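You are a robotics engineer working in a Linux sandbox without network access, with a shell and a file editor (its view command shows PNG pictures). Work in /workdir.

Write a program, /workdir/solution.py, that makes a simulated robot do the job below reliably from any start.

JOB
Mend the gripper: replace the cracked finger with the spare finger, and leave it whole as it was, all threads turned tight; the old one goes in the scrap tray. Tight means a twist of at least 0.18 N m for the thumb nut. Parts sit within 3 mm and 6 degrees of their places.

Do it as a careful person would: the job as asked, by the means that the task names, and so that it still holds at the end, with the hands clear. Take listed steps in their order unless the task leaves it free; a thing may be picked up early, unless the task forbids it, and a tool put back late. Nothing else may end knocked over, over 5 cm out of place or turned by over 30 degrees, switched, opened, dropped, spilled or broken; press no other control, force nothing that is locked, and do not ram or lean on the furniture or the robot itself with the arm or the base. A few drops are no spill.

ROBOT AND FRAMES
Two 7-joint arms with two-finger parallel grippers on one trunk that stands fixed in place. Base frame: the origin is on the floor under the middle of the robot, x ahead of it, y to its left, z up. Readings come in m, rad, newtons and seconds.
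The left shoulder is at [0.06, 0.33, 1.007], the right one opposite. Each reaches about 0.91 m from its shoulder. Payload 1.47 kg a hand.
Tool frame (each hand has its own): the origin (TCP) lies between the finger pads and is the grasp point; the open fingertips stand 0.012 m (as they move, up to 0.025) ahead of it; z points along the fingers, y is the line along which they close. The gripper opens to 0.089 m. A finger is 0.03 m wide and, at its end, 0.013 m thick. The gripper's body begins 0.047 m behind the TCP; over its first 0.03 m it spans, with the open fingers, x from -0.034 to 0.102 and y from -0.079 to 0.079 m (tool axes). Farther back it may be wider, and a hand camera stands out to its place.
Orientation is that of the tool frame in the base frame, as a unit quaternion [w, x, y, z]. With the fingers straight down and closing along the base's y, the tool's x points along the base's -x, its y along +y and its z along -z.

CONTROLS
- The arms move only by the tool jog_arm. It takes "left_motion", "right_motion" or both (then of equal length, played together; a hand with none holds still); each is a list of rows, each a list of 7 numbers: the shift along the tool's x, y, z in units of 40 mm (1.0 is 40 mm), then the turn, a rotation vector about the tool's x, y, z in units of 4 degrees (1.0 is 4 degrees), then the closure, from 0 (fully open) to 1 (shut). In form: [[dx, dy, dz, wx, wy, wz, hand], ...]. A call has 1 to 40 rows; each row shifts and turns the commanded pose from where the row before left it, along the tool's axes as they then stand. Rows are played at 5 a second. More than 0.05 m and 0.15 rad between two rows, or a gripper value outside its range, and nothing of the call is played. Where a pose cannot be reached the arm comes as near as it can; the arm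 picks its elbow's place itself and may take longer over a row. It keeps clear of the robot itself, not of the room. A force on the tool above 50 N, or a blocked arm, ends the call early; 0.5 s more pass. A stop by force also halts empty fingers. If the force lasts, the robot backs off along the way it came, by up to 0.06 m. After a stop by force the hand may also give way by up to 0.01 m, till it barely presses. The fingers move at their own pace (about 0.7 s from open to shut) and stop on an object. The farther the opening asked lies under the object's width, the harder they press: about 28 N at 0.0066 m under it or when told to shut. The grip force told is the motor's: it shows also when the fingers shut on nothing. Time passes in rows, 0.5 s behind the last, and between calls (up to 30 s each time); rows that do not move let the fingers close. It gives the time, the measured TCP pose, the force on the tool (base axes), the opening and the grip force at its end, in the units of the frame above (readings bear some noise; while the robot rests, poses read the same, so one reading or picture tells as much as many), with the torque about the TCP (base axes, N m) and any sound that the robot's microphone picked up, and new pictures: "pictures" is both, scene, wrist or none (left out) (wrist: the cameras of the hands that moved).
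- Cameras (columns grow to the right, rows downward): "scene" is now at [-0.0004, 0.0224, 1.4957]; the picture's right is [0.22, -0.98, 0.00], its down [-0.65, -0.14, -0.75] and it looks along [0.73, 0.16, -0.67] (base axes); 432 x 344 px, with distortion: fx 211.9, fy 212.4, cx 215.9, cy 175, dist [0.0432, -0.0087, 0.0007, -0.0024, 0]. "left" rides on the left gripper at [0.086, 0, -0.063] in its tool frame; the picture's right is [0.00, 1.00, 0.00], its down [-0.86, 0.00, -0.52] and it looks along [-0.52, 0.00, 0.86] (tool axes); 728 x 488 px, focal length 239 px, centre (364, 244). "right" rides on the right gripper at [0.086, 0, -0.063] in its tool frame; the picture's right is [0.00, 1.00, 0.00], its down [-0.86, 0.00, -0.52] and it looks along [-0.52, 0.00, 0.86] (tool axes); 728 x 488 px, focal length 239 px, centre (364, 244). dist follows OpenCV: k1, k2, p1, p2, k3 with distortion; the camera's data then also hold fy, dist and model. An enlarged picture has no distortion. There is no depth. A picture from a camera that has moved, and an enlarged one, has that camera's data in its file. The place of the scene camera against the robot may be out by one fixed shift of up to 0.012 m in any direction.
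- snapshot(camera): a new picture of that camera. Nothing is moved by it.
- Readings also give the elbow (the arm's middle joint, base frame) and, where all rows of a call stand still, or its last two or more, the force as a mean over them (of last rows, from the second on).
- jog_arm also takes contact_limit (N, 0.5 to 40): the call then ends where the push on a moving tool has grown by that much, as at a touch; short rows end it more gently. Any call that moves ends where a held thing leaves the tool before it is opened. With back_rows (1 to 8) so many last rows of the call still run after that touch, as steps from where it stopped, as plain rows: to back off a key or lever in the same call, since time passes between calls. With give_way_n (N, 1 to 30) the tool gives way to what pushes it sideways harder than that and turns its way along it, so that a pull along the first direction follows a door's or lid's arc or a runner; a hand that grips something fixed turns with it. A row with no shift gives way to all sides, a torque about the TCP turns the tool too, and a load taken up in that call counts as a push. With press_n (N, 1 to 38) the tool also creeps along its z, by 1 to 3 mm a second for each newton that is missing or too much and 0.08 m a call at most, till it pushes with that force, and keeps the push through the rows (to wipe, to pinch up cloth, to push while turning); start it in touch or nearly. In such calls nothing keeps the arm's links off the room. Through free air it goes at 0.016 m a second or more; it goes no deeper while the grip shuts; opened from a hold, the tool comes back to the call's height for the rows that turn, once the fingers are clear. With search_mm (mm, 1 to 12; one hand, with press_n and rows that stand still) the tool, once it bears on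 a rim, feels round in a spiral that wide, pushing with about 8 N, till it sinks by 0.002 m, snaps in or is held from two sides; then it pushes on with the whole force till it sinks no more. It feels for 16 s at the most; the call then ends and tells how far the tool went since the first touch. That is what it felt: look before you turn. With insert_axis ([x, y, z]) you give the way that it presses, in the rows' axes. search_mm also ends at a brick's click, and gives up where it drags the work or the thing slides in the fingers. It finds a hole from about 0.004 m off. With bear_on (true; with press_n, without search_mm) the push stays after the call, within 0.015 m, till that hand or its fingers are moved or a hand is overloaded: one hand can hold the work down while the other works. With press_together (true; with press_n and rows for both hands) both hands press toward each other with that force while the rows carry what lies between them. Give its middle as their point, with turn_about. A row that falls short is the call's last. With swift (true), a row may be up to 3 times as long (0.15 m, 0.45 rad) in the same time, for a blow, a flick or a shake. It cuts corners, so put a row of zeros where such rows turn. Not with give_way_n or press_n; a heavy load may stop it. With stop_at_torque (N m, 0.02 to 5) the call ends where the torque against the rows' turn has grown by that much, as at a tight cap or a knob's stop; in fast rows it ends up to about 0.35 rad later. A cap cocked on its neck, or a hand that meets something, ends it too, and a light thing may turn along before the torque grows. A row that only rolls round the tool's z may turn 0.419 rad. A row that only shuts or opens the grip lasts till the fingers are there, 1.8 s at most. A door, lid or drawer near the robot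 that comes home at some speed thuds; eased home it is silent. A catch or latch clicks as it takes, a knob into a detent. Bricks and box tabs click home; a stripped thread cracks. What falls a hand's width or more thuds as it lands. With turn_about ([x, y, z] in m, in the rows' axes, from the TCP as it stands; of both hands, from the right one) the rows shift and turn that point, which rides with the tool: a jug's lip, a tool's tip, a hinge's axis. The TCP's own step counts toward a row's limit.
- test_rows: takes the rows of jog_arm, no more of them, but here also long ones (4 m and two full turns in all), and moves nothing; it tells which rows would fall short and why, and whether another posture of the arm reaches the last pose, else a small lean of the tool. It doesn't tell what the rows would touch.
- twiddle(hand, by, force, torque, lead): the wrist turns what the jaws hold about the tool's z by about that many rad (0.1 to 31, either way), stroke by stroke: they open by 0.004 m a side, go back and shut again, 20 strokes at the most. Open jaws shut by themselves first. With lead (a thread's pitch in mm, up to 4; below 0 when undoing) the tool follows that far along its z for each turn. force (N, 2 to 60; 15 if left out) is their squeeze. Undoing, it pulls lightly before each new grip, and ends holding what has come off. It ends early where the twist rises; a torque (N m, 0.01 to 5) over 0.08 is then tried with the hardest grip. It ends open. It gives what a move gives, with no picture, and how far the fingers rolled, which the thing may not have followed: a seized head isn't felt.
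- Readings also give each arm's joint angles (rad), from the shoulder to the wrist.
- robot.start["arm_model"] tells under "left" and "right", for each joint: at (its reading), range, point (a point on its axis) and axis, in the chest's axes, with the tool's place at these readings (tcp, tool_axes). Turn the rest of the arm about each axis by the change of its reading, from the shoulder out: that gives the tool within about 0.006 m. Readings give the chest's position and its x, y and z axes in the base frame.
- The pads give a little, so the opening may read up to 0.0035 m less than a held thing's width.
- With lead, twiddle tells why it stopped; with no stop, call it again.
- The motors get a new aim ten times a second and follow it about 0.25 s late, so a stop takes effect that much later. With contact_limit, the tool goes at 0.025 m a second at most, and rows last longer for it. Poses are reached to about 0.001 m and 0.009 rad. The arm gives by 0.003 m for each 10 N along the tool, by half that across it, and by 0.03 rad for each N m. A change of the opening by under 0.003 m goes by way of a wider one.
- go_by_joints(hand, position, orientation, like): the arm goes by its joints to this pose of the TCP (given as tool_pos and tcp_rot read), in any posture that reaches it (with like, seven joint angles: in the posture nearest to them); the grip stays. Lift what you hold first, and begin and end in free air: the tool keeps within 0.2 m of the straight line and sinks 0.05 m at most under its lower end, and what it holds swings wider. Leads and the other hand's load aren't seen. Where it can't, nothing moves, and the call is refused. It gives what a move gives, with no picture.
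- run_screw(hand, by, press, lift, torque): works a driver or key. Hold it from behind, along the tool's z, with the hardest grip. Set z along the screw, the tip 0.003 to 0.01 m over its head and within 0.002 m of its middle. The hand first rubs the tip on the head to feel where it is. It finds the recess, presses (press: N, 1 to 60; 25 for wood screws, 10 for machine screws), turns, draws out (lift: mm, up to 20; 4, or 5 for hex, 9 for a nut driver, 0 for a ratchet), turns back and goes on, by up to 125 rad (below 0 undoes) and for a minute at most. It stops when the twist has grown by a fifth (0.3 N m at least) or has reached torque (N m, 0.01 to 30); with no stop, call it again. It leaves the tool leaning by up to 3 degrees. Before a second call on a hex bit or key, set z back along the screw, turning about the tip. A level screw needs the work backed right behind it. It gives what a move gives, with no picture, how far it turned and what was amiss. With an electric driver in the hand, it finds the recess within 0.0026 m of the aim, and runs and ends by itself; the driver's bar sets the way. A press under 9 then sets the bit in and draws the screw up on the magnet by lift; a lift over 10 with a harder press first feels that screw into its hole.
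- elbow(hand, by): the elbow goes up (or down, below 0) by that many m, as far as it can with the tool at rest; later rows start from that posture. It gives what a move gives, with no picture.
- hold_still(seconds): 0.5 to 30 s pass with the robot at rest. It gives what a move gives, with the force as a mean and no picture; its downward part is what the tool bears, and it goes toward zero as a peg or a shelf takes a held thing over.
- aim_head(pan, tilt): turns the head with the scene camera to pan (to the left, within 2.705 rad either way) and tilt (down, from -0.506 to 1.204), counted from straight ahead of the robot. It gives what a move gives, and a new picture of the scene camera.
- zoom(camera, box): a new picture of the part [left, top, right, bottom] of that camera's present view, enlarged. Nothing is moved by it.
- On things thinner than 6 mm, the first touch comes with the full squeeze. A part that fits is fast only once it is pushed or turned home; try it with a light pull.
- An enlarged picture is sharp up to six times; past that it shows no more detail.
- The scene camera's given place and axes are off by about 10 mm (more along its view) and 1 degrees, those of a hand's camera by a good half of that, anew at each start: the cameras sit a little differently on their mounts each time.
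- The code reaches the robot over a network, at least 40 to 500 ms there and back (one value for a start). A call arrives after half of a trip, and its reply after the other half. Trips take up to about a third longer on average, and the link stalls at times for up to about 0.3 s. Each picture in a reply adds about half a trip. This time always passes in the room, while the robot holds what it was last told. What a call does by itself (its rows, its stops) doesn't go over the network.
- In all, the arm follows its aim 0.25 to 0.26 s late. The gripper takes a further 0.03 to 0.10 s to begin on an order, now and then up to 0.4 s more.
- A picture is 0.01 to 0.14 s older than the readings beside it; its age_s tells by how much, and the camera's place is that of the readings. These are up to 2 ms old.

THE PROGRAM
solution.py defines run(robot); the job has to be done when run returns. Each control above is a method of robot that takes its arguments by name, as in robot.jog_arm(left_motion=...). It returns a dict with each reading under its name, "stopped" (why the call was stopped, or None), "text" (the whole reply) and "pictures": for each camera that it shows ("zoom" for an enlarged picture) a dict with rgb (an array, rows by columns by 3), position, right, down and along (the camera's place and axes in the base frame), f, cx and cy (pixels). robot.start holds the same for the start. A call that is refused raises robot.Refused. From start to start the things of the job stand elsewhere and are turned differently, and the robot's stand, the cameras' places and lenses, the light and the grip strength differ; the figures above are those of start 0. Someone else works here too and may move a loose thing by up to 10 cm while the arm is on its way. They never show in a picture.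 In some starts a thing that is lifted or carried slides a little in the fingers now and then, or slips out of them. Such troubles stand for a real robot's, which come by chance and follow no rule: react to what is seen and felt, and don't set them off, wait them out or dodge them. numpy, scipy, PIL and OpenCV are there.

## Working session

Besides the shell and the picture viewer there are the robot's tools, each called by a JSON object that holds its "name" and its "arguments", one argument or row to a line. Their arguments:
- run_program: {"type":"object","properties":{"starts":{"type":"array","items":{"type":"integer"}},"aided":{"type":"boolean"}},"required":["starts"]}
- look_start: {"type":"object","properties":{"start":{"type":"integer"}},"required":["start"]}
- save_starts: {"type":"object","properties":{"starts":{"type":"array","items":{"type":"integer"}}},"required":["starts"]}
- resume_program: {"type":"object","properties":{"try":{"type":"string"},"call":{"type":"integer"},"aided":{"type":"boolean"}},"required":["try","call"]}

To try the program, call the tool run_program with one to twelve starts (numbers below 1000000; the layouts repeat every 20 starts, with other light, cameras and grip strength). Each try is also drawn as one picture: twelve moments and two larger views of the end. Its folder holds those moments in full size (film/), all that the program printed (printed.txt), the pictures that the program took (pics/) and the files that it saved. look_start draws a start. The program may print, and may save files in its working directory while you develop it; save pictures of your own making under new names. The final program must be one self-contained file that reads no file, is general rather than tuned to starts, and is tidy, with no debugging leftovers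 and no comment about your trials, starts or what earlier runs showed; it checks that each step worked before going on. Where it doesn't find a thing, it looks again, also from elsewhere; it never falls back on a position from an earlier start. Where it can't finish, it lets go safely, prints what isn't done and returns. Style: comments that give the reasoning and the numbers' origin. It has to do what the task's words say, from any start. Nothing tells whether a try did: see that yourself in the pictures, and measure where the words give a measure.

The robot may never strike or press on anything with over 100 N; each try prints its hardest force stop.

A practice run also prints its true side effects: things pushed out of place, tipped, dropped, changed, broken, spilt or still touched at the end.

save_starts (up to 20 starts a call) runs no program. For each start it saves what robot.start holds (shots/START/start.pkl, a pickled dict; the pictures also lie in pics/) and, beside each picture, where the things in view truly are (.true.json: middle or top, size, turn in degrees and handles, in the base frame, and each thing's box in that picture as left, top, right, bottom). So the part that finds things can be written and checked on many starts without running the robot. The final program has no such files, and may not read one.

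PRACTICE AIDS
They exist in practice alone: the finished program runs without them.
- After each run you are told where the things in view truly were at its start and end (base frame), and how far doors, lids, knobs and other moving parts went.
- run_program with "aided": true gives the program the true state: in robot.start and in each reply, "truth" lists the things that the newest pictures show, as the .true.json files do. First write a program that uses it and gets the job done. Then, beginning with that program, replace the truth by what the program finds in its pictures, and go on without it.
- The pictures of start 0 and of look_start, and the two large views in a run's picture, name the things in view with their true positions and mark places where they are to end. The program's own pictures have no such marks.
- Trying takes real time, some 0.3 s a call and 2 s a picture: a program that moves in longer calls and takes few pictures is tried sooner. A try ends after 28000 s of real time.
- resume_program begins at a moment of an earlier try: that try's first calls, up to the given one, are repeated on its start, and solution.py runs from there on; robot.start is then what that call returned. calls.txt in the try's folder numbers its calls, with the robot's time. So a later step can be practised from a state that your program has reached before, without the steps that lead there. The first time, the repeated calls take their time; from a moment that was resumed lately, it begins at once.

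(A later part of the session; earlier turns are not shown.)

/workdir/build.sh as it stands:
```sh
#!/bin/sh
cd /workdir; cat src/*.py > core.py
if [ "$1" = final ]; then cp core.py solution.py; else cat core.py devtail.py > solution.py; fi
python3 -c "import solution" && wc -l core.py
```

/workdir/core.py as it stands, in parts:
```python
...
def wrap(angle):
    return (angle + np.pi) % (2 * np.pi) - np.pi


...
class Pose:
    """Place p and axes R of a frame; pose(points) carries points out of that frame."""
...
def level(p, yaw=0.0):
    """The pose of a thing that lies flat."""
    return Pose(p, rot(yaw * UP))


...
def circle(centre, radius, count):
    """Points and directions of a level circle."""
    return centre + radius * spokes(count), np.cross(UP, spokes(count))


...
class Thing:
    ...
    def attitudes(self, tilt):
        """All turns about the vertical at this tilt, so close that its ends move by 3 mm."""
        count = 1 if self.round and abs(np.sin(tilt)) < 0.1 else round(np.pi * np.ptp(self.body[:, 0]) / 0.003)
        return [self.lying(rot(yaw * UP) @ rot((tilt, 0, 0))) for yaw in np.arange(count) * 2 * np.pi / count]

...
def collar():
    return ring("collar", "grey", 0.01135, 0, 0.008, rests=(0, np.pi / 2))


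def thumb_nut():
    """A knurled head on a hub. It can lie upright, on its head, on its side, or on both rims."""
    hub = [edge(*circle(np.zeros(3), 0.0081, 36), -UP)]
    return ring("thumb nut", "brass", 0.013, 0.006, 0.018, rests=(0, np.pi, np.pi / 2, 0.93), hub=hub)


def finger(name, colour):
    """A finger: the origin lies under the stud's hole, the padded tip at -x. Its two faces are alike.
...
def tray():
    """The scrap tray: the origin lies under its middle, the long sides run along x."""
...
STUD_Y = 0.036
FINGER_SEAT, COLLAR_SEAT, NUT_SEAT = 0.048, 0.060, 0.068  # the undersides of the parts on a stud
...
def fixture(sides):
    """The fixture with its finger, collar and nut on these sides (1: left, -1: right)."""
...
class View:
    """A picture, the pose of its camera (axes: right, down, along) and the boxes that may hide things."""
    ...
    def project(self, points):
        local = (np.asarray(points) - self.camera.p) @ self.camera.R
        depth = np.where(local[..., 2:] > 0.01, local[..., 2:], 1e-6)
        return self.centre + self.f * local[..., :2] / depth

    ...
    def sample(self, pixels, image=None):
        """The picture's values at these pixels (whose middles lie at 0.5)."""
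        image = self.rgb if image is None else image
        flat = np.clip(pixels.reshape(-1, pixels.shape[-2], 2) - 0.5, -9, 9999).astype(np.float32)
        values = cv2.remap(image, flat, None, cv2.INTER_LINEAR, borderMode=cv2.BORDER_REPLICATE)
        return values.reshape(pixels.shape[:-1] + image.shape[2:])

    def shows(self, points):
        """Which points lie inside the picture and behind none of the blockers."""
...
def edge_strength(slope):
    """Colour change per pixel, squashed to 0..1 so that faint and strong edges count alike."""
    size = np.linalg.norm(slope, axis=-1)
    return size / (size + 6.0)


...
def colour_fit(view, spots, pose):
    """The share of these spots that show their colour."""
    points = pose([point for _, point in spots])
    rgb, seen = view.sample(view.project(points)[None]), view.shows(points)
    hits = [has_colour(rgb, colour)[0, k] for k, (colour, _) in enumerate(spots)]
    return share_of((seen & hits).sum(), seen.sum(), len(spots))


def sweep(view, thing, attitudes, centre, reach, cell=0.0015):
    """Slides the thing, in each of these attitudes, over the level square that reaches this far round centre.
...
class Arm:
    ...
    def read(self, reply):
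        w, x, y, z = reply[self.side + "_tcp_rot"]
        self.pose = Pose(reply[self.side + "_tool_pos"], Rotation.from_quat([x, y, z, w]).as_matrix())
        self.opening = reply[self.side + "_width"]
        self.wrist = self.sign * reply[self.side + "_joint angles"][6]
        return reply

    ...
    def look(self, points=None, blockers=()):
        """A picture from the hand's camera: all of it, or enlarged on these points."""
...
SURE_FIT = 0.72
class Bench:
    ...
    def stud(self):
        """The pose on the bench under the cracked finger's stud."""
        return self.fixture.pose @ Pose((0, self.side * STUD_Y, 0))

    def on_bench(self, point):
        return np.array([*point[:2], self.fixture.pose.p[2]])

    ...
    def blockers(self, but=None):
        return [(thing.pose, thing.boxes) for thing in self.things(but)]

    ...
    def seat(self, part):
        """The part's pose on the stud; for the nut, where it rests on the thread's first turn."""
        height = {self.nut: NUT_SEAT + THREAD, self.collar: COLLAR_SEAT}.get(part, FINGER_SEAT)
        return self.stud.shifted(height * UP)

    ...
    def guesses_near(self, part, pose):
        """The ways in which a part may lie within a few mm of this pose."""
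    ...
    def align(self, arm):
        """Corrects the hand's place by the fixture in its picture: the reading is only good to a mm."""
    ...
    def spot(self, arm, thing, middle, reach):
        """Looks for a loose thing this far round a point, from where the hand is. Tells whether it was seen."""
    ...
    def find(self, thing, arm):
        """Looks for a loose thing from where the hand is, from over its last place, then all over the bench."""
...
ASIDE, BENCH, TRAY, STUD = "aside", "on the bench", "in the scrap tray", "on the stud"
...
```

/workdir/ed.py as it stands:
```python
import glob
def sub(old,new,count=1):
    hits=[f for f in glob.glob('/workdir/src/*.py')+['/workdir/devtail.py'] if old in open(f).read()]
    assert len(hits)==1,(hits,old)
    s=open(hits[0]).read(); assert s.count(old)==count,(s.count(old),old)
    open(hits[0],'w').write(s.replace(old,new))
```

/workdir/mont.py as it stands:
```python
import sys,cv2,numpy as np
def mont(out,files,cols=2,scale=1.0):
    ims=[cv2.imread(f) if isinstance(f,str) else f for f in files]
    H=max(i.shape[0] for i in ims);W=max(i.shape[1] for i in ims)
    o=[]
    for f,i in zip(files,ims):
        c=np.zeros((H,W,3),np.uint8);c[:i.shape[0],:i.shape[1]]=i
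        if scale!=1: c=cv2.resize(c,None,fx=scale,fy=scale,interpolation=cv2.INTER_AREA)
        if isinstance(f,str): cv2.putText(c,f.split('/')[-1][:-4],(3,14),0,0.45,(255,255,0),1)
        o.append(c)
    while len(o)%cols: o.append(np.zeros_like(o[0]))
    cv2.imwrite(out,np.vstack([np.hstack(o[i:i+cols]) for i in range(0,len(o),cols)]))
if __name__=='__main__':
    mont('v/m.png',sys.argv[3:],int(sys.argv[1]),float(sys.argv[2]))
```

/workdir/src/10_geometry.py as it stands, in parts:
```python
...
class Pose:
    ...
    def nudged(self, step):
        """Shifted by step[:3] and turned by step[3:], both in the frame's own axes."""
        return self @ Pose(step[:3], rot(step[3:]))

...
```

View /workdir/v/m.png

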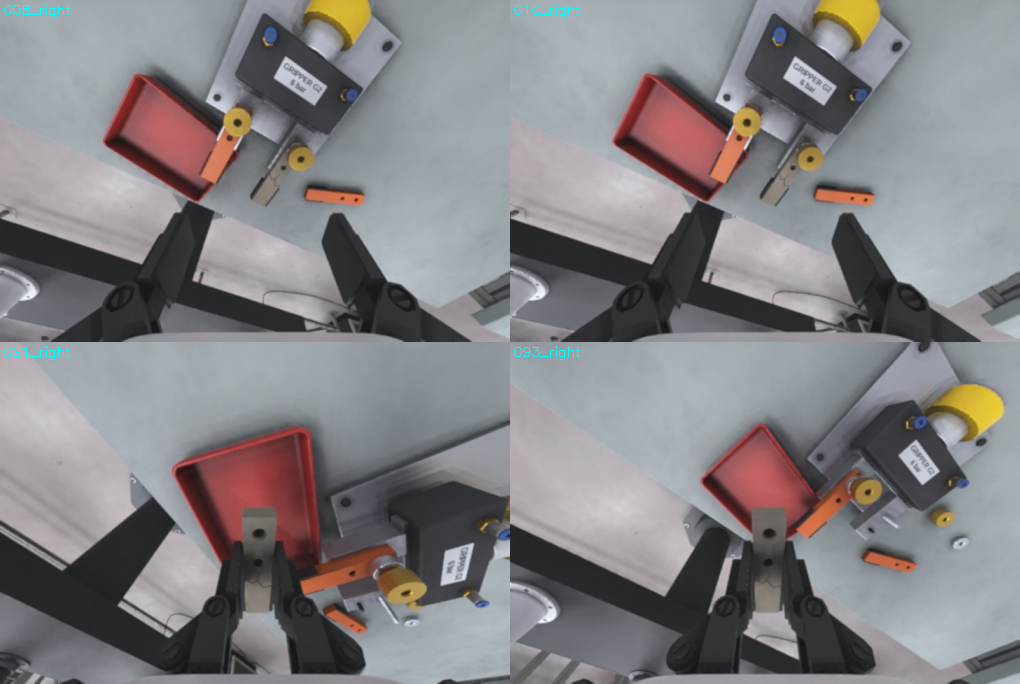

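```bash
cd /workdir && cat droplib.py; cat t14.py | head -60; cat runs/023_start7/pics/008_right.json
```

```text
from core import *
import pickle,glob
def dload(f):
    D=pickle.load(open(f,'rb')); rgb=cv2.imdecode(D['png'],1)
    v=View(dict(rgb=rgb,f=D['f'],cx=D['c'][0],cy=D['c'][1]),Pose(*D['cam']),[(Pose(p,R),b) for p,R,b in D['blockers']])
    return v,D
# offline: find dropped parts in the saved wide + zoom pictures
from droplib import *
from mont import mont
import core,time,sys
np.set_printoptions(precision=1,suppress=True,linewidth=200)
class FakeArm:
    part=None
    def look(s,points=None,blockers=()): return s.wide if points is None else s.zoom
ims=[]
for f in sorted(glob.glob('runs/015_start4*/*_zoom1.pkl')):
    z,D=dload(f); w,_=dload(f.replace('zoom1','wide1')); arm=FakeArm(); arm.wide,arm.zoom=w,z
    b=Bench.__new__(Bench); b.arms=[]; b.whole=fixture((-1,1)); b.fixture=fixture((1,)); b.tray=tray(); b.nut=thumb_nut(); b.collar=collar(); b.old=finger('old','grey'); b.spare=finger('spare','orange'); b.side=-1
    b.fixture.pose=Pose(*D['F']); b.tray.pose=Pose(*D['tray'])
    th={'thumb':b.nut,'collar':b.collar,'cracked':b.old,'spare':b.spare}[f.split('/')[-1].split('_')[0]]
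    log=[]; F=core.fit_outline; S=core.sweep
    def fit(*a):
        r=F(*a); r[1] and log.append('%.2f'%r[1]); r[1]>0.7 and log.append('z%.0f'%(1e3*(r[0](a[1][:,0])[:,2].min()-0.74))); return r
    def sw(*a):
        log.append('|')
        for r in S(*a): log.append('s%.2f/%d'%(r[1],1e3*np.linalg.norm((r[0](th.middle)-D['centre'])[:2]))); yield r
    core.fit_outline,core.sweep=fit,sw; t=time.time()
    ok=b.spot(arm,th,D['centre']+(0.03,0.03,0),0.25)
    core.fit_outline,core.sweep=F,S
    im=z.rgb.astype(np.uint8)[...,::-1].copy()
    if ok:
        o=facing(carried(th.outline,th.pose),z.camera.p)
        for q,s in zip(z.project(o[:,0]),z.shows(o[:,0])): cv2.circle(im,(int(q[0]),int(q[1])),2,(0,255,0) if s else (255,0,255),-1)
    ims.append(im)
    print(f[14:-10],ok and ((th.pose(th.middle)-D['centre'])*1e3,round(np.degrees(th.pose.tilt))),*log,'%.1fs'%(time.time()-t))
mont('v/m.png',ims,4,0.45)
{"position": [0.6842, 0.0306, 0.9798], "right": [0.4985, -0.8668, 0.0038], "down": [-0.7844, -0.4493, 0.4278], "along": [-0.3691, -0.2163, -0.9039], "f": 238.8, "cx": 364.0, "cy": 244.0, "age_s": 0.101}
```

```bash
cd /workdir && cat > t17.py <<'E'
from core import *
import json,pickle,sys
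np.set_printoptions(precision=2,suppress=True,linewidth=200)
def load(f,run):
    j=json.load(open(f[:-4]+'.json')); j['rgb']=cv2.imread(f)[...,::-1]
    return View(j)
v=load('runs/023_start7/pics/008_right.png',0)
D=pickle.load(open('runs/023_start7/fit010.pkl','rb')); v.camera=Pose(*D['cam']) if 0 else v.camera
T=tray(); P=level((0.572,0.096,0.74),np.radians(79))
att=[level(np.zeros(3),y) for y in np.radians(np.arange(0,180,3))]
p,s=next(sweep(v,T,att,P.p,0.1)); print(p.p,np.degrees(p.yaw),s)
rgb=v.sample(v.project(p([q for _,q in T.spots]))[None]); print(rgb[0]); print(cv2.cvtColor(rgb/np.float32(255),cv2.COLOR_RGB2HSV)[0])
im=cv2.resize(v.rgb.astype(np.uint8)[...,::-1],None,fx=3,fy=3,interpolation=cv2.INTER_CUBIC)
for q in v.project(p(T.outline[:,0])): cv2.circle(im,(int(q[0]*3),int(q[1]*3)),1,(0,255,0),-1)
cv2.imwrite('v/a.png',im[280:900,400:1100])
E
python3 t17.py
```

```text
[0.58 0.09 0.74] 87.0 0.30375662446022034
[[132.3   69.27  48.27]
 [215.47 128.52  95.52]
 [124.91  81.53  84.66]
 [153.64  76.2   78.2 ]
 [184.03  96.63  99.31]
 [134.96  84.25  86.25]
 [164.98  96.04  98.95]
 [189.67  99.67 102.11]
 [ 81.    47.97  50.66]
 [103.96  33.04  32.6 ]
 [132.79  64.51  65.23]
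 [ 34.56  23.28  24.28]]
[[ 14.99   0.64   0.52]
 [ 16.51   0.56   0.84]
 [355.68   0.35   0.49]
 [358.45   0.5    0.6 ]
 [358.16   0.47   0.72]
 [357.63   0.38   0.53]
 [357.47   0.42   0.65]
 [358.37   0.47   0.74]
 [355.12   0.41   0.32]
 [  0.37   0.69   0.41]
 [359.37   0.51   0.52]
 [354.68   0.33   0.14]]
```

View /workdir/v/a.png

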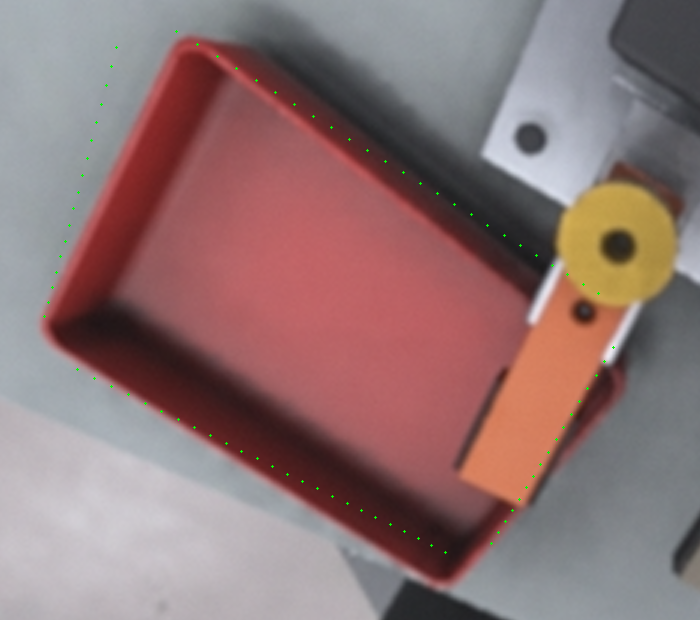

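```bash
cd /workdir && for f in t13 t15 t16; do echo "== $f"; head -30 $f.py; done
```

```text
== t13
from fitlib import *
import functools
from mont import mont
np.set_printoptions(precision=2,suppress=True,linewidth=200)
R=pickle.load(open('t10.pkl','rb')); ld=functools.lru_cache(maxsize=4)(load)
TH={'collar':collar(),'thumb nut':thumb_nut()}
for name,th in TH.items():
    res={}
    for nm,d,n,lab,p,Rm,sh,o in R:
        if nm!=name or not lab: continue
        v,_,_=ld(d,n); P=Pose(p,Rm); o=facing(th.outline,P.inverse()(v.camera.p)); o=o[v.shows(P(o[:,0]))]
        px,nr=across(v,carried(o,P)); sc=v.scale(P.p); e,s=nearest_edges(v,px,nr,0.0006*sc)
        out=((v.project(P(o[:,0]*(1.01,1.01,1)))-px)*nr).sum(1); e=e*np.sign(out)/sc*1e3
        eye=P.inverse()(v.camera.p); near=(o[:,0,:2]@unit(eye[:2]))/np.hypot(*o[:,0,:2].T); r=np.hypot(*o[:,0,:2].T)
        kinds={'hole':r<0.005,'flank':np.abs(o[:,1,2])>0.5,'low':(o[:,0,2]<th.height-0.007)&(np.abs(o[:,1,2])<0.5)&(r>0.009)}
        top=(o[:,0,2]>th.height-1e-4)&(r>0.009); kinds.update(near=top&(near>0.7),far=top&(near<-0.7),side=top&(abs(near)<0.3))
        for k,m in kinds.items():
            if (m&(s>0)).sum()>2: res.setdefault(k,[]).append((np.median(e[m&(s>0)]),(s[m]>0).mean()))
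    print(name,{k:(len(x),np.mean(x,0),np.std(x,0)[0].round(2)) for k,x in res.items()})
O=pickle.load(open('t12.pkl','rb'))
T={(r[0],r[1],r[2]):r[4] for r in R if r[3]}
for name in ('collar','thumb nut','cracked finger','spare finger'):
    print(name,np.sort([r[2] for r in O if r[0]==name and not r[1] and np.linalg.norm(r[7]-T[name,r[5],r[6]])>0.003])[-5:])
== t15
from droplib import *
from mont import mont
np.set_printoptions(precision=2,suppress=True,linewidth=200)
ims=[]
def draw(z,th,P,txt):
    im=z.rgb.astype(np.uint8)[...,::-1].copy(); o=facing(carried(th.outline,P),z.camera.p); c=z.project(P(th.middle)); k=2
    r=int(z.scale(P.p)*(0.02 if th.round else 0.055)); k=300/r
    im=cv2.warpAffine(im,np.array([[k,0,300-k*(c[0]-.5)],[0,k,300-k*(c[1]-.5)]]),(600,600),flags=cv2.INTER_CUBIC)
    for q in z.project(o[:,0]): cv2.circle(im,tuple(np.round((q-c)*k+300).astype(int)),1,(0,0,255),-1)
    cv2.putText(im,txt,(5,20),0,0.7,(0,255,255),2); ims.append(im)
for f,th,tilt in (('45/thumb_zoom2',thumb_nut(),np.pi),('47/thumb_zoom1',thumb_nut(),np.pi),('49/thumb_zoom1',thumb_nut(),np.pi),('49/collar_zoom1',collar(),0),('47/collar_zoom1',collar(),np.pi/2),('47/collar_zoom2',collar(),np.pi/2)):
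    z,D=dload('runs/015_start'+f+'.pkl'); c=D['centre']*(1,1,0)+0.74*UP; best=(-1,None)
    for a in th.attitudes(tilt)[:12:2]:
        g=a.shifted(c); fr=level(g(th.middle)); inner=fr.inverse()@g
        p,s=fit_outline(z,carried(th.outline,inner),fr,(0.003,0.003,0.0009,0.008,0.008,0.3*abs(np.sin(tilt))))
        if s>best[0]: best=(s,p@inner)
    print(f,best[0],(best[1](th.middle)-D['centre'])*1e3); draw(z,th,best[1],f+' %.2f'%best[0])
mont('v/m.png',ims,3,0.75)
== t16
from fitlib import *
from mont import mont
np.set_printoptions(precision=1,suppress=True)
O=pickle.load(open('t12.pkl','rb')); R=pickle.load(open('t10.pkl','rb')); T={(r[0],r[1],r[2]):r[4] for r in R if r[3]}
TH={'collar':collar(),'thumb nut':thumb_nut(),'cracked finger':finger('c','grey'),'spare finger':finger('s','orange')}
S=[r for r in O if r[0]=='spare finger' and r[1]]; S.sort(key=lambda r:-np.linalg.norm(r[3]))
L=S[:2]+[max((r for r in O if r[0]=='spare finger' and not r[1] and np.linalg.norm(r[7]-T[r[0],r[5],r[6]])>0.003),key=lambda r:r[2])]
for nm in ('thumb nut','cracked finger'): L+=[min((r for r in O if r[0]==nm and r[1]),key=lambda r:r[2])]
L+=[max((r for r in O if r[0]=='collar' and r[1]),key=lambda r:np.linalg.norm(r[3]))]
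ims=[]
for r in L:
    z,_,_=load(r[5],r[6]); P=Pose(r[7],r[8]); im=z.rgb.astype(np.uint8)[...,::-1].copy(); o=facing(TH[r[0]].edges(P),z.camera.p)
    for q,s in zip(z.project(o[:,0]),z.shows(o[:,0])): cv2.circle(im,(int(q[0]),int(q[1])),2,(0,255,0) if s else (255,0,255),-1)
    cv2.putText(im,f'{r[5][5:]} {r[6]} {r[2]:.2f} {r[3]}',(5,25),0,0.8,(0,255,255),2); ims.append(im)
mont('v/m.png',ims,3,0.62)
```

```bash
cd /workdir && cp core.py core_b.py && python3 - <<'E'
from ed import sub
sub('''        crosswise, lengthwise = edge_strength(cos * slope_y - sin * slope_x), edge_strength(cos * slope_x + sin * slope_y)
        return cv2.blur(np.maximum(crosswise - lengthwise, 0) * seen, (2, 2))''',
'''        crosswise, lengthwise = (np.linalg.norm(slope, axis=-1)
                                 for slope in (cos * slope_y - sin * slope_x, cos * slope_x + sin * slope_y))
        return cv2.blur(edge_strength(np.maximum(crosswise - 2 * lengthwise, 0)[..., None]) * seen, (2, 2))''')
E
./build.sh; cat > t18.py <<'E'
# sweep statistics: fixture from the head (shots), dropped parts, tray
import sys,importlib,pickle,glob,json,time
C=importlib.import_module(sys.argv[1]); globals().update({k:v for k,v in vars(C).items() if not k.startswith('__')})
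np.set_printoptions(precision=2,suppress=True,linewidth=200)
def dload(f):
    D=pickle.load(open(f,'rb')); rgb=cv2.imdecode(D['png'],1)
    return View(dict(rgb=rgb,f=D['f'],cx=D['c'][0],cy=D['c'][1]),Pose(*D['cam']),[(Pose(p,R),b) for p,R,b in D['blockers']]),D
out=[]
for s in range(20):
    st=pickle.load(open(f'shots/{s}/start.pkl','rb')); v=View(st['pictures']['scene']); T=json.load(open(f'shots/{s}/pics/000_scene.true.json'))['things']
    c=np.mean([t['centre'] for t in T if t['name']=='thumb nut'],0); th=fixture((-1,1))
    bearing=np.arctan2(v.camera.R[1,2],v.camera.R[0,2]); middle=level((0,0,0.74),bearing)((0.65,0,0))
    att=[level(np.zeros(3),bearing+t) for t in np.radians(np.arange(-75,76,3))]
    r=[(np.linalg.norm((p.p-c)[:2]),sc) for p,sc in itertools.islice(sweep(v,th,att,middle,0.5,0.003),12)]
    out.append('%.2f/%.2f'%(max([sc for d,sc in r if d<0.07],default=0),max([sc for d,sc in r if d>0.12],default=0)))
print('fixture',*out)
out=[]
for f in sorted(glob.glob('runs/015_start4*/*_wide[12].pkl')):
    w,D=dload(f); k=f.split('/')[-1].split('_')[0]
    th={'thumb':thumb_nut(),'collar':collar(),'cracked':finger('o','grey'),'spare':finger('s','orange')}[k]
    r=[]
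    for tilt in th.rests:
        r+=[(np.linalg.norm((p(th.middle)-D['centre'])[:2]),sc) for p,sc in itertools.islice(sweep(w,th,th.attitudes(tilt),D['centre']*(1,1,0)+(0.03,0.03,0.74),0.25),2)]
    out.append(k[:3]+'%.2f/%.2f'%(max([sc for d,sc in r if d<0.006],default=0),max([sc for d,sc in r if d>0.012],default=0)))
print(*out); out=[]
for f in sorted(glob.glob('runs/015_start4*/*_wide[12].pkl')):
    w,D=dload(f); att=[level(np.zeros(3),y) for y in np.radians(np.arange(0,180,3))]; P=Pose(*D['tray'])
    w.blockers=[b for b in w.blockers if np.linalg.norm(b[0].p-P.p)>1e-4]
    p,sc=next(sweep(w,tray(),att,D['centre']*(1,1,0)+(0,0,0.74),0.3))
    out.append('%.2f(%.0f,%.0f,v%.0f)'%(sc,1e3*np.linalg.norm((p.p-P.p)[:2]),np.degrees(wrap(2*(p.yaw-P.yaw))/2),100*w.shows(P(tray().outline[:,0])).mean()))
print('tray',*out)
E
(time python3 t18.py core_b > v/o1.txt 2>&1) 2>&1 | grep real & python3 t18.py core > v/o2.txt 2>&1; wait; cat v/o1.txt; echo; cat v/o2.txt
```

```text
1451 core.py
real	1m36.195s
fixture 0.22/0.10 0.21/0.00 0.21/0.06 0.22/0.00 0.21/0.00 0.22/0.06 0.20/0.06 0.21/0.00 0.21/0.00 0.21/0.00 0.22/0.06 0.22/0.07 0.20/0.00 0.22/0.06 0.21/0.00 0.19/0.00 0.22/0.00 0.21/0.07 0.24/0.00 0.24/0.00
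col0.34/0.30 cra0.00/0.27 spa0.28/0.15 thu0.20/0.09 cra0.29/0.27 spa0.31/0.21 thu0.31/0.22 col0.24/0.23 cra0.40/0.39 spa0.30/0.15 thu0.29/0.20 col0.32/0.27 cra0.38/0.31 spa0.28/0.12 thu0.27/0.10
tray 0.36(1,0,v69) 0.24(3,3,v38) 0.35(4,0,v69) 0.42(1,3,v77) 0.42(2,0,v82) 0.16(2,0,v50) 0.24(20,0,v55) 0.00(766,-78,v18) 0.26(8,3,v86) 0.18(11,0,v85) 0.18(2,3,v52) 0.05(54,9,v19) 0.57(2,0,v89) 0.00(805,0,v0) 0.06(89,3,v17)

fixture 0.37/0.11 0.35/0.00 0.29/0.00 0.30/0.00 0.36/0.00 0.33/0.00 0.32/0.09 0.30/0.00 0.32/0.00 0.30/0.00 0.34/0.08 0.30/0.07 0.34/0.08 0.32/0.08 0.33/0.00 0.28/0.00 0.37/0.00 0.36/0.09 0.36/0.00 0.34/0.00
col0.85/0.42 cra0.00/0.41 spa0.54/0.19 thu0.39/0.15 cra0.59/0.40 spa0.67/0.32 thu0.66/0.35 col0.38/0.41 cra0.66/0.52 spa0.71/0.26 thu0.69/0.36 col0.81/0.48 cra0.57/0.45 spa0.65/0.25 thu0.67/0.38
tray 0.58(1,0,v69) 0.33(1,0,v38) 0.55(4,0,v69) 0.67(1,3,v77) 0.60(2,0,v82) 0.20(2,0,v50) 0.32(15,3,v55) 0.00(766,-78,v18) 0.56(3,3,v86) 0.36(1,0,v85) 0.40(2,0,v52) 0.05(48,0,v19) 0.73(2,0,v89) 0.00(805,0,v0) 0.09(24,0,v17)
```

```bash
cd /workdir && python3 - <<'E'
from ed import sub
sub('''            sunk = self.fixture.pose.p[2] - pose(thing.body)[:, 2].min()
            if share > to_beat and (thing is self.fixture or (sunk < 0.005 and colour_fit(view, thing.spots, pose) >= 0.5)):
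                best, to_beat = pose, share + 0.07
                if share > SURE_FIT:
                    break
        return best
''','''            if share > to_beat and (thing is self.fixture or self.plausible(view, thing, pose)):
                best, to_beat = pose, share + 0.07
                if share > SURE_FIT:
                    break
        return best

    def plausible(self, view, part, pose):
        """Whether a fitted part is above the bench, shows its colour, and is not its twin on the sound side."""
        twin = self.seat(part).nudged((0, -2 * self.side * STUD_Y, 0, 0, 0, 0))
        return (pose(part.body)[:, 2].min() > self.stud.p[2] - 0.005 and colour_fit(view, part.spots, pose) >= 0.5
                and np.linalg.norm(pose(part.middle) - twin(part.middle)) > 0.025)
''')
sub('''        """Guesses for a loose part: its last place, then any attitude on the bench or on the fixture."""
        if part.pose:
            yield from self.guesses_near(part, part.pose)
        view = arm.look(blockers=self.blockers(part))
        floors = [(self.on_bench(middle), reach), (self.fixture.pose((0, 0, COLLAR_SEAT - 0.004)), 0.09)]
''','''        """Guesses for a loose part: its last place, then any attitude on the bench or, after a fall, on the fixture."""
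        floors = [(self.on_bench(middle), reach)]
        if part.pose:
            yield from self.guesses_near(part, part.pose)
            if part.pose.p[2] - self.stud.p[2] > 0.04:
                floors.append((self.fixture.pose((0, 0, COLLAR_SEAT - 0.004)), 0.09))
        view = arm.look(blockers=self.blockers(part))
''')
sub('if score > 0.15:','if score > 0.25:')
sub('''        self.fixture.pose = pose if score > 0.2 else None
        return score > 0.2''','''        self.fixture.pose = pose if score > 0.25 else None
        return score > 0.25''')
sub('''            elif goal == TRAY:
                self.find(self.tray, arm)
''','''            elif goal == TRAY and attempt < 3:
                self.find(self.tray, arm)
''')
sub('''        if goal == STUD:
            self.align(arm)
        self.find(part, arm)

    def set_down''','''        if goal == STUD:
            self.align(arm)
        self.find(part, arm)
        if goal == TRAY:
            self.spot(arm, self.tray, self.tray.pose.p, 0.12)

    def set_down''')
sub('''def sweep(view, thing, *a):
    for p''','''def sweep(view, thing, *a):
    if _DUMP and not getattr(view, 'dumped', 0):
        view.dumped = 1
        _pk.dump(dict(cam=(view.camera.p, view.camera.R), f=view.f, c=view.centre, blockers=[(q.p, q.R, b) for q, b in view.blockers], name=thing.name, centre=a[1], reach=a[2],
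                      png=cv2.imencode('.png', view.rgb.astype(np.uint8))[1]), open(f'sweep{_N[0]:03d}.pkl', 'wb'))
    for p''')
sub("_sweep = sweep\n","_sweep = sweep; _DUMP = True\n")
E
./build.sh; cat summ.py
```

```text
1460 core.py
import sys,re,glob,numpy as np
def vec(l):
    m=re.search(r'\[([-\d. ]+)\] (y|pitch )(-?[\d.]+)',l[12:]); return (np.array(m.group(1).split(),float),float(m.group(3))) if m else None
for d in sys.argv[1:]:
    L=open(d+'/log.txt').read().split('\n'); out=[]; hold=None; last={}
    for l in L:
        n=l[1:4].strip(); b=l[13:]
        if b.startswith('> pick'): out.append('P:'+b.split()[2][:3]); hold=None
        elif b.startswith('> recover'): out.append(f'RECOVER@{n}')
        elif b.startswith('> find') and 'tray' not in b and int(n)>14: out.append(f'FIND@{n}')
        elif b.startswith('= inspect'):
            v=vec(l)
            if 'False' in b: out.append(f'inspFail@{n}')
            elif hold and (abs(v[0]-hold[0]).max()>1.2 or abs(v[1]-hold[1])>2): out.append(f'SLID@{n}{(v[0]-hold[0]).round(1)}{v[1]-hold[1]:.0f}')
            hold=v
        elif b.startswith('= measure') and 'None' in b: out.append(f'none@{n}:{b.split()[3][:3]}')
        elif 'stopped in' in b:
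            v=vec(l); out.append(f'T@{n}(z{v[0][2]:.0f})' if 'TOUCH' in b else f'STOP@{n}:{b.split("stopped in")[1][:70]}')
        elif 'Traceback' in l: out.append('CRASH')
        elif b.strip().startswith('twi'):
            out.append('tw'+re.search(r'rolled: (\S+)',b).group(1)[:4]+('!' if 'rose to' in b else '')+('off' if 'come off' in b else ''))
        if re.search(r'sound|thud|crack[s ]|click|heard',b) and 'cracked' not in b: out.append(f'SOUND@{n}')
        if b.startswith('= measure') and 'None' not in b:
            k=b.split()[3]; sh=float(re.search(r' (\d\.\d\d) ',b).group(1)); last[k]=min(last.get(k,1),sh)
    print(d.split('/')[-1],' '.join(out),'| min',last)
```

```bash
cd /workdir && cat > summ.py <<'E'
import sys,re,glob,numpy as np
def vec(l):
    m=re.search(r'\[([-\d. ]+)\] (y|pitch )(-?[\d.]+)( t([\d.]+))?',l[12:]); return (np.array(m.group(1).split(),float),float(m.group(3)),float(m.group(5) or 0)) if m else None
for d in sorted(sys.argv[1:],key=lambda d:(d.split('_')[0],int(d.split('start')[-1]))):
    L=open(d+'/log.txt').read().split('\n'); out=[]; hold=None; last={}; tr=1
    for l in L:
        if not l.startswith('['):
            if 'Error' in l: out.append('CRASH:'+l[:80])
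            continue
        n=l[1:l.index(' ',4) if l[4]!=' ' else 4].strip(); b=l[l.index(']')+2:]
        if b.startswith('= plan_grasp'):
            v=vec(l); w=b.split(); out.append('P:'+w[2][:3]+('L' if ' left ' in b else 'R')+('' if v[2]>172 else f'/{180-v[2]:.0f}')); hold=None
        elif b.startswith('> recover'): out.append(f'RECOVER@{n}')
        elif b.startswith('> wiggle'): out.append(f'WIGGLE@{n}')
        elif b.startswith('= inspect'):
            v=vec(l)
            if 'False' in b: out.append(f'inspFail@{n}')
            elif hold and (abs(v[0]-hold[0]).max()>1.2 or abs(v[1]-hold[1])>3.5): out.append(f'SLID@{n}{(v[0]-hold[0]).round(1)}{v[1]-hold[1]:.0f}')
            hold=v
        elif b.startswith(('= measure','= spot_tray')) and 'None' in b: out.append(f'none@{n}:{b.split()[3][:3] if "meas" in b else "tray"}')
        elif b.startswith('= spot_tray'): tr=min(tr,float(re.search(r's(\d\.\d\d)',b).group(1)))
        elif 'stopped in' in b:
            v=vec(l); out.append(f'T@{n}(z{v[0][2]:.0f})' if 'TOUCH' in b else f'STOP@{n}:{b.split("stopped in")[1][:70]}')
        elif b.strip().startswith('twi'):
            out.append('tw'+re.search(r'rolled: (\S+)',b).group(1)[:3]+('!' if 'rose to' in b else '')+('off' if 'come off' in b else ''))
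        elif b.startswith('= calib') and 'False' in b: out.append(f'NOCAL@{n}')
        if re.search(r'sound|thud|crack[s ]|click|heard',b) and 'cracked' not in b: out.append(f'SOUND@{n}')
        if b.startswith('= measure') and 'None' not in b:
            k=b.split()[3][:3]; sh=[float(x) for x in re.findall(r' (\d\.\d\d)(?= )',b)]; last[k]=min(last.get(k,1),max(sh[-3:],default=1))
            v=vec(l)
            if v[2]>15 and k!='gri': out.append(f'tilt@{n}:{k}{v[2]:.0f}')
    print(d.split('/')[-1],n,' '.join(out).replace('tw-15 tw-15','tw-15x2').replace('tw15. tw15.','tw15x2'),'|',*[f'{k}{v:.2f}' for k,v in last.items()],f'tray{tr:.2f}')
E
python3 summ.py runs/023_start7
```

```text
023_start7 135 tw-14 tw-14 tw-8. T@38(z98) none@48:spa P:colR P:craR none@77:tray none@82:tray none@87:tray none@92:tray none@97:tray none@102:tray none@107:tray none@112:tray none@117:tray none@122:tray | gri0.89 spa0.82 thu0.72 col0.72 cra0.77 tray0.26
```

{"name": "run_program", "arguments": {
  "starts": [7,10,3,5,6,13,15,16]
}}

```text
start 7: the program ran to its end; ended at 591 s after 170 calls; force stops 0; side effects: none; picture: runs/024_start7/film.png
truly, at the start (base frame, m): orange finger middle [0.62, 0.036, 0.794], turned -90.0 degrees; clamp collar middle [0.657, 0.036, 0.804], turned -90.0 degrees; spare finger middle [0.616, -0.16, 0.746], turned -157.0 degrees; clamp collar middle [0.657, -0.036, 0.804], turned -90.0 degrees; thumb nut middle [0.657, 0.036, 0.817], turned -90.0 degrees; thumb nut middle [0.657, -0.036, 0.817], turned -90.0 degrees; cracked finger middle [0.621, -0.036, 0.794], turned -90.0 degrees; scrap tray top [0.572, 0.096, 0.744], turned 169.0 degrees; scrap tray middle [0.572, 0.096, 0.754], turned -11.0 degrees
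truly, at the end (base frame, m): orange finger middle [0.62, 0.036, 0.794], turned -90.0 degrees; clamp collar middle [0.657, 0.036, 0.804], turned -90.0 degrees; spare finger middle [0.621, -0.036, 0.794], turned -91.0 degrees; clamp collar middle [0.657, -0.035, 0.804], turned -95.0 degrees; thumb nut middle [0.657, 0.036, 0.817], turned -90.0 degrees; thumb nut middle [0.657, -0.036, 0.817], turned -73.0 degrees; cracked finger middle [0.562, 0.098, 0.75], turned -26.0 degrees; scrap tray top [0.572, 0.096, 0.744], turned 169.0 degrees
The gripper is mended.

start 10: the program ran to its end; ended at 592 s after 171 calls; force stops 0; side effects: none; picture: runs/024_start10/film.png
truly, at the start (base frame, m): orange finger middle [0.621, 0.036, 0.794], turned -90.0 degrees; clamp collar middle [0.657, 0.036, 0.804], turned -90.0 degrees; spare finger middle [0.596, -0.26, 0.746], turned -83.0 degrees; clamp collar middle [0.657, -0.036, 0.804], turned -90.0 degrees; thumb nut middle [0.657, 0.036, 0.817], turned -90.0 degrees; thumb nut middle [0.657, -0.036, 0.817], turned -90.0 degrees; cracked finger middle [0.621, -0.036, 0.794], turned -90.0 degrees; scrap tray top [0.66, 0.24, 0.744], turned 90.0 degrees
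truly, at the end (base frame, m): orange finger middle [0.621, 0.036, 0.794], turned -90.0 degrees; spare finger middle [0.621, -0.036, 0.794], turned -90.0 degrees; clamp collar middle [0.657, -0.036, 0.804], turned -91.0 degrees; thumb nut middle [0.657, 0.036, 0.817], turned -90.0 degrees; thumb nut middle [0.657, -0.036, 0.817], turned -170.0 degrees; cracked finger middle [0.662, 0.241, 0.75], turned -90.0 degrees; scrap tray top [0.66, 0.24, 0.744], turned 90.0 degrees; scrap tray middle [0.66, 0.24, 0.754], turned -90.0 degrees
The gripper is mended.

start 3: the program ran to its end; ended at 580 s after 170 calls; force stops 0; side effects: none; picture: runs/024_start3/film.png
truly, at the start (base frame, m): orange finger middle [0.67, 0.036, 0.794], turned -90.0 degrees; clamp collar middle [0.707, 0.036, 0.804], turned -90.0 degrees; spare finger middle [0.672, -0.227, 0.746], turned -73.0 degrees; clamp collar middle [0.707, -0.036, 0.804], turned -90.0 degrees; thumb nut middle [0.707, 0.036, 0.817], turned -90.0 degrees; thumb nut middle [0.707, -0.036, 0.817], turned -90.0 degrees; cracked finger middle [0.671, -0.036, 0.794], turned -90.0 degrees; scrap tray top [0.649, 0.121, 0.744], turned -19.0 degrees; scrap tray middle [0.649, 0.121, 0.754], turned 161.0 degrees
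truly, at the end (base frame, m): orange finger middle [0.67, 0.036, 0.794], turned -90.0 degrees; spare finger middle [0.67, -0.036, 0.794], turned -90.0 degrees; clamp collar middle [0.707, -0.035, 0.804], turned -92.0 degrees; thumb nut middle [0.707, 0.036, 0.817], turned -90.0 degrees; thumb nut middle [0.707, -0.036, 0.817], turned -112.0 degrees; cracked finger middle [0.652, 0.125, 0.75], turned 159.0 degrees; scrap tray top [0.649, 0.121, 0.744], turned -19.0 degrees
The gripper is mended.

start 5: the program ran to its end; ended at 568 s after 178 calls; force stops 0; side effects: none; picture: runs/024_start5/film.png
truly, at the start (base frame, m): orange finger middle [0.413, 0.464, 0.794], turned -45.0 degrees; clamp collar middle [0.439, 0.49, 0.804], turned -45.0 degrees; spare finger middle [0.643, 0.377, 0.746], turned -144.0 degrees; clamp collar middle [0.49, 0.439, 0.804], turned -45.0 degrees; thumb nut middle [0.439, 0.49, 0.817], turned -45.0 degrees; thumb nut middle [0.49, 0.439, 0.817], turned -45.0 degrees; cracked finger middle [0.464, 0.413, 0.794], turned -45.0 degrees; scrap tray top [0.379, 0.396, 0.744], turned -134.0 degrees; scrap tray middle [0.379, 0.396, 0.754], turned 46.0 degrees; leaflet middle [0.667, 0.721, 0.873], turned -53.0 degrees
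truly, at the end (base frame, m): orange finger middle [0.413, 0.464, 0.794], turned -45.0 degrees; clamp collar middle [0.439, 0.49, 0.804], turned -45.0 degrees; spare finger middle [0.465, 0.413, 0.794], turned -45.0 degrees; clamp collar middle [0.49, 0.438, 0.804], turned -84.0 degrees; thumb nut middle [0.439, 0.49, 0.817], turned -45.0 degrees; thumb nut middle [0.49, 0.439, 0.817], turned -63.0 degrees; cracked finger middle [0.372, 0.391, 0.75], turned -135.0 degrees; scrap tray top [0.379, 0.396, 0.744], turned -134.0 degrees; scrap tray middle [0.379, 0.396, 0.754], turned 46.0 degrees
solution.py:590: RuntimeWarning: invalid value encountered in sqrt
  scores *= np.sqrt(share(edges, outline[group, 0], eighths[group]))
The gripper is mended.

start 6: the program ran to its end; ended at 587 s after 171 calls; force stops 0; side effects: none; picture: runs/024_start6/film.png
truly, at the start (base frame, m): orange finger middle [0.449, 0.429, 0.794], turned -45.0 degrees; clamp collar middle [0.474, 0.455, 0.804], turned -45.0 degrees; spare finger middle [0.574, 0.222, 0.746], turned 162.0 degrees; clamp collar middle [0.525, 0.404, 0.804], turned -45.0 degrees; thumb nut middle [0.474, 0.455, 0.817], turned -45.0 degrees; thumb nut middle [0.525, 0.404, 0.817], turned -45.0 degrees; cracked finger middle [0.5, 0.378, 0.794], turned -45.0 degrees; scrap tray top [0.429, 0.36, 0.744], turned 26.0 degrees; scrap tray middle [0.429, 0.36, 0.754], turned -154.0 degrees
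truly, at the end (base frame, m): orange finger middle [0.449, 0.429, 0.794], turned -45.0 degrees; clamp collar middle [0.474, 0.455, 0.804], turned -45.0 degrees; spare finger middle [0.5, 0.378, 0.794], turned -45.0 degrees; clamp collar middle [0.526, 0.404, 0.804], turned -74.0 degrees; thumb nut middle [0.474, 0.455, 0.817], turned -45.0 degrees; thumb nut middle [0.525, 0.404, 0.817], turned -155.0 degrees; cracked finger middle [0.42, 0.357, 0.75], turned -139.0 degrees; scrap tray top [0.429, 0.36, 0.744], turned 26.0 degrees; scrap tray middle [0.429, 0.36, 0.754], turned -154.0 degrees
solution.py:590: RuntimeWarning: invalid value encountered in sqrt
  scores *= np.sqrt(share(edges, outline[group, 0], eighths[group]))
The gripper is mended.

start 13: the program ran to its end; ended at 596 s after 177 calls; force stops 0; side effects: none; picture: runs/024_start13/film.png
truly, at the start (base frame, m): orange finger middle [0.621, -0.064, 0.794], turned -90.0 degrees; clamp collar middle [0.657, -0.064, 0.804], turned -90.0 degrees; spare finger middle [0.552, -0.017, 0.746], turned 14.0 degrees; clamp collar middle [0.657, -0.136, 0.804], turned -90.0 degrees; thumb nut middle [0.657, -0.064, 0.817], turned -90.0 degrees; thumb nut middle [0.657, -0.136, 0.817], turned -90.0 degrees; cracked finger middle [0.621, -0.136, 0.794], turned -90.0 degrees; scrap tray top [0.66, 0.14, 0.744], turned 90.0 degrees
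truly, at the end (base frame, m): orange finger middle [0.621, -0.064, 0.794], turned -90.0 degrees; spare finger middle [0.621, -0.136, 0.794], turned -90.0 degrees; clamp collar middle [0.657, -0.135, 0.804], turned -50.0 degrees; thumb nut middle [0.657, -0.064, 0.817], turned -90.0 degrees; thumb nut middle [0.657, -0.136, 0.817], turned -110.0 degrees; cracked finger middle [0.658, 0.14, 0.75], turned -90.0 degrees; scrap tray top [0.66, 0.14, 0.744], turned 90.0 degrees
The gripper is mended.

start 15: the program ran to its end; ended at 638 s after 219 calls; force stops 0; side effects: none; picture: runs/024_start15/film.png
truly, at the start (base frame, m): orange finger middle [0.62, 0.136, 0.794], turned -90.0 degrees; clamp collar middle [0.657, 0.136, 0.804], turned -90.0 degrees; spare finger middle [0.621, -0.16, 0.746], turned 76.0 degrees; clamp collar middle [0.657, 0.064, 0.804], turned -90.0 degrees; thumb nut middle [0.657, 0.136, 0.817], turned -90.0 degrees; thumb nut middle [0.657, 0.064, 0.817], turned -90.0 degrees; cracked finger middle [0.62, 0.064, 0.794], turned -90.0 degrees; scrap tray top [0.538, 0.062, 0.744], turned 1.0 degrees; scrap tray middle [0.538, 0.062, 0.754], turned -179.0 degrees
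truly, at the end (base frame, m): orange finger middle [0.62, 0.136, 0.794], turned -90.0 degrees; clamp collar middle [0.657, 0.136, 0.804], turned -90.0 degrees; spare finger middle [0.621, 0.064, 0.794], turned -90.0 degrees; clamp collar middle [0.657, 0.064, 0.804], turned -135.0 degrees; thumb nut middle [0.657, 0.136, 0.817], turned -90.0 degrees; thumb nut middle [0.657, 0.064, 0.817], turned -147.0 degrees; cracked finger middle [0.538, 0.062, 0.75], turned 3.0 degrees; scrap tray top [0.538, 0.062, 0.744], turned 1.0 degrees
The thumb nut slipped out; looking for it.
The thumb nut slipped out; looking for it.
The gripper is mended.

start 16: the program ran to its end; ended at 615 s after 216 calls; force stops 0; side effects: none; picture: runs/024_start16/film.png
truly, at the start (base frame, m): orange finger middle [0.464, -0.413, 0.794], turned -135.0 degrees; clamp collar middle [0.49, -0.439, 0.804], turned -135.0 degrees; spare finger middle [0.425, -0.362, 0.746], turned 147.0 degrees; clamp collar middle [0.439, -0.49, 0.804], turned -135.0 degrees; thumb nut middle [0.49, -0.439, 0.817], turned -135.0 degrees; thumb nut middle [0.439, -0.49, 0.817], turned -135.0 degrees; cracked finger middle [0.413, -0.464, 0.794], turned -135.0 degrees; scrap tray top [0.636, -0.297, 0.744], turned 45.0 degrees; leaflet middle [0.689, -0.651, 0.873], turned -128.0 degrees
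truly, at the end (base frame, m): orange finger middle [0.464, -0.413, 0.794], turned -135.0 degrees; clamp collar middle [0.49, -0.439, 0.804], turned -135.0 degrees; spare finger middle [0.413, -0.465, 0.794], turned -134.0 degrees; clamp collar middle [0.439, -0.49, 0.804], turned -110.0 degrees; thumb nut middle [0.49, -0.439, 0.817], turned -135.0 degrees; thumb nut middle [0.439, -0.49, 0.817], turned 118.0 degrees; cracked finger middle [0.638, -0.296, 0.75], turned -135.0 degrees; scrap tray top [0.636, -0.297, 0.744], turned 45.0 degrees; scrap tray middle [0.636, -0.297, 0.754], turned -135.0 degrees
The gripper is mended.
```

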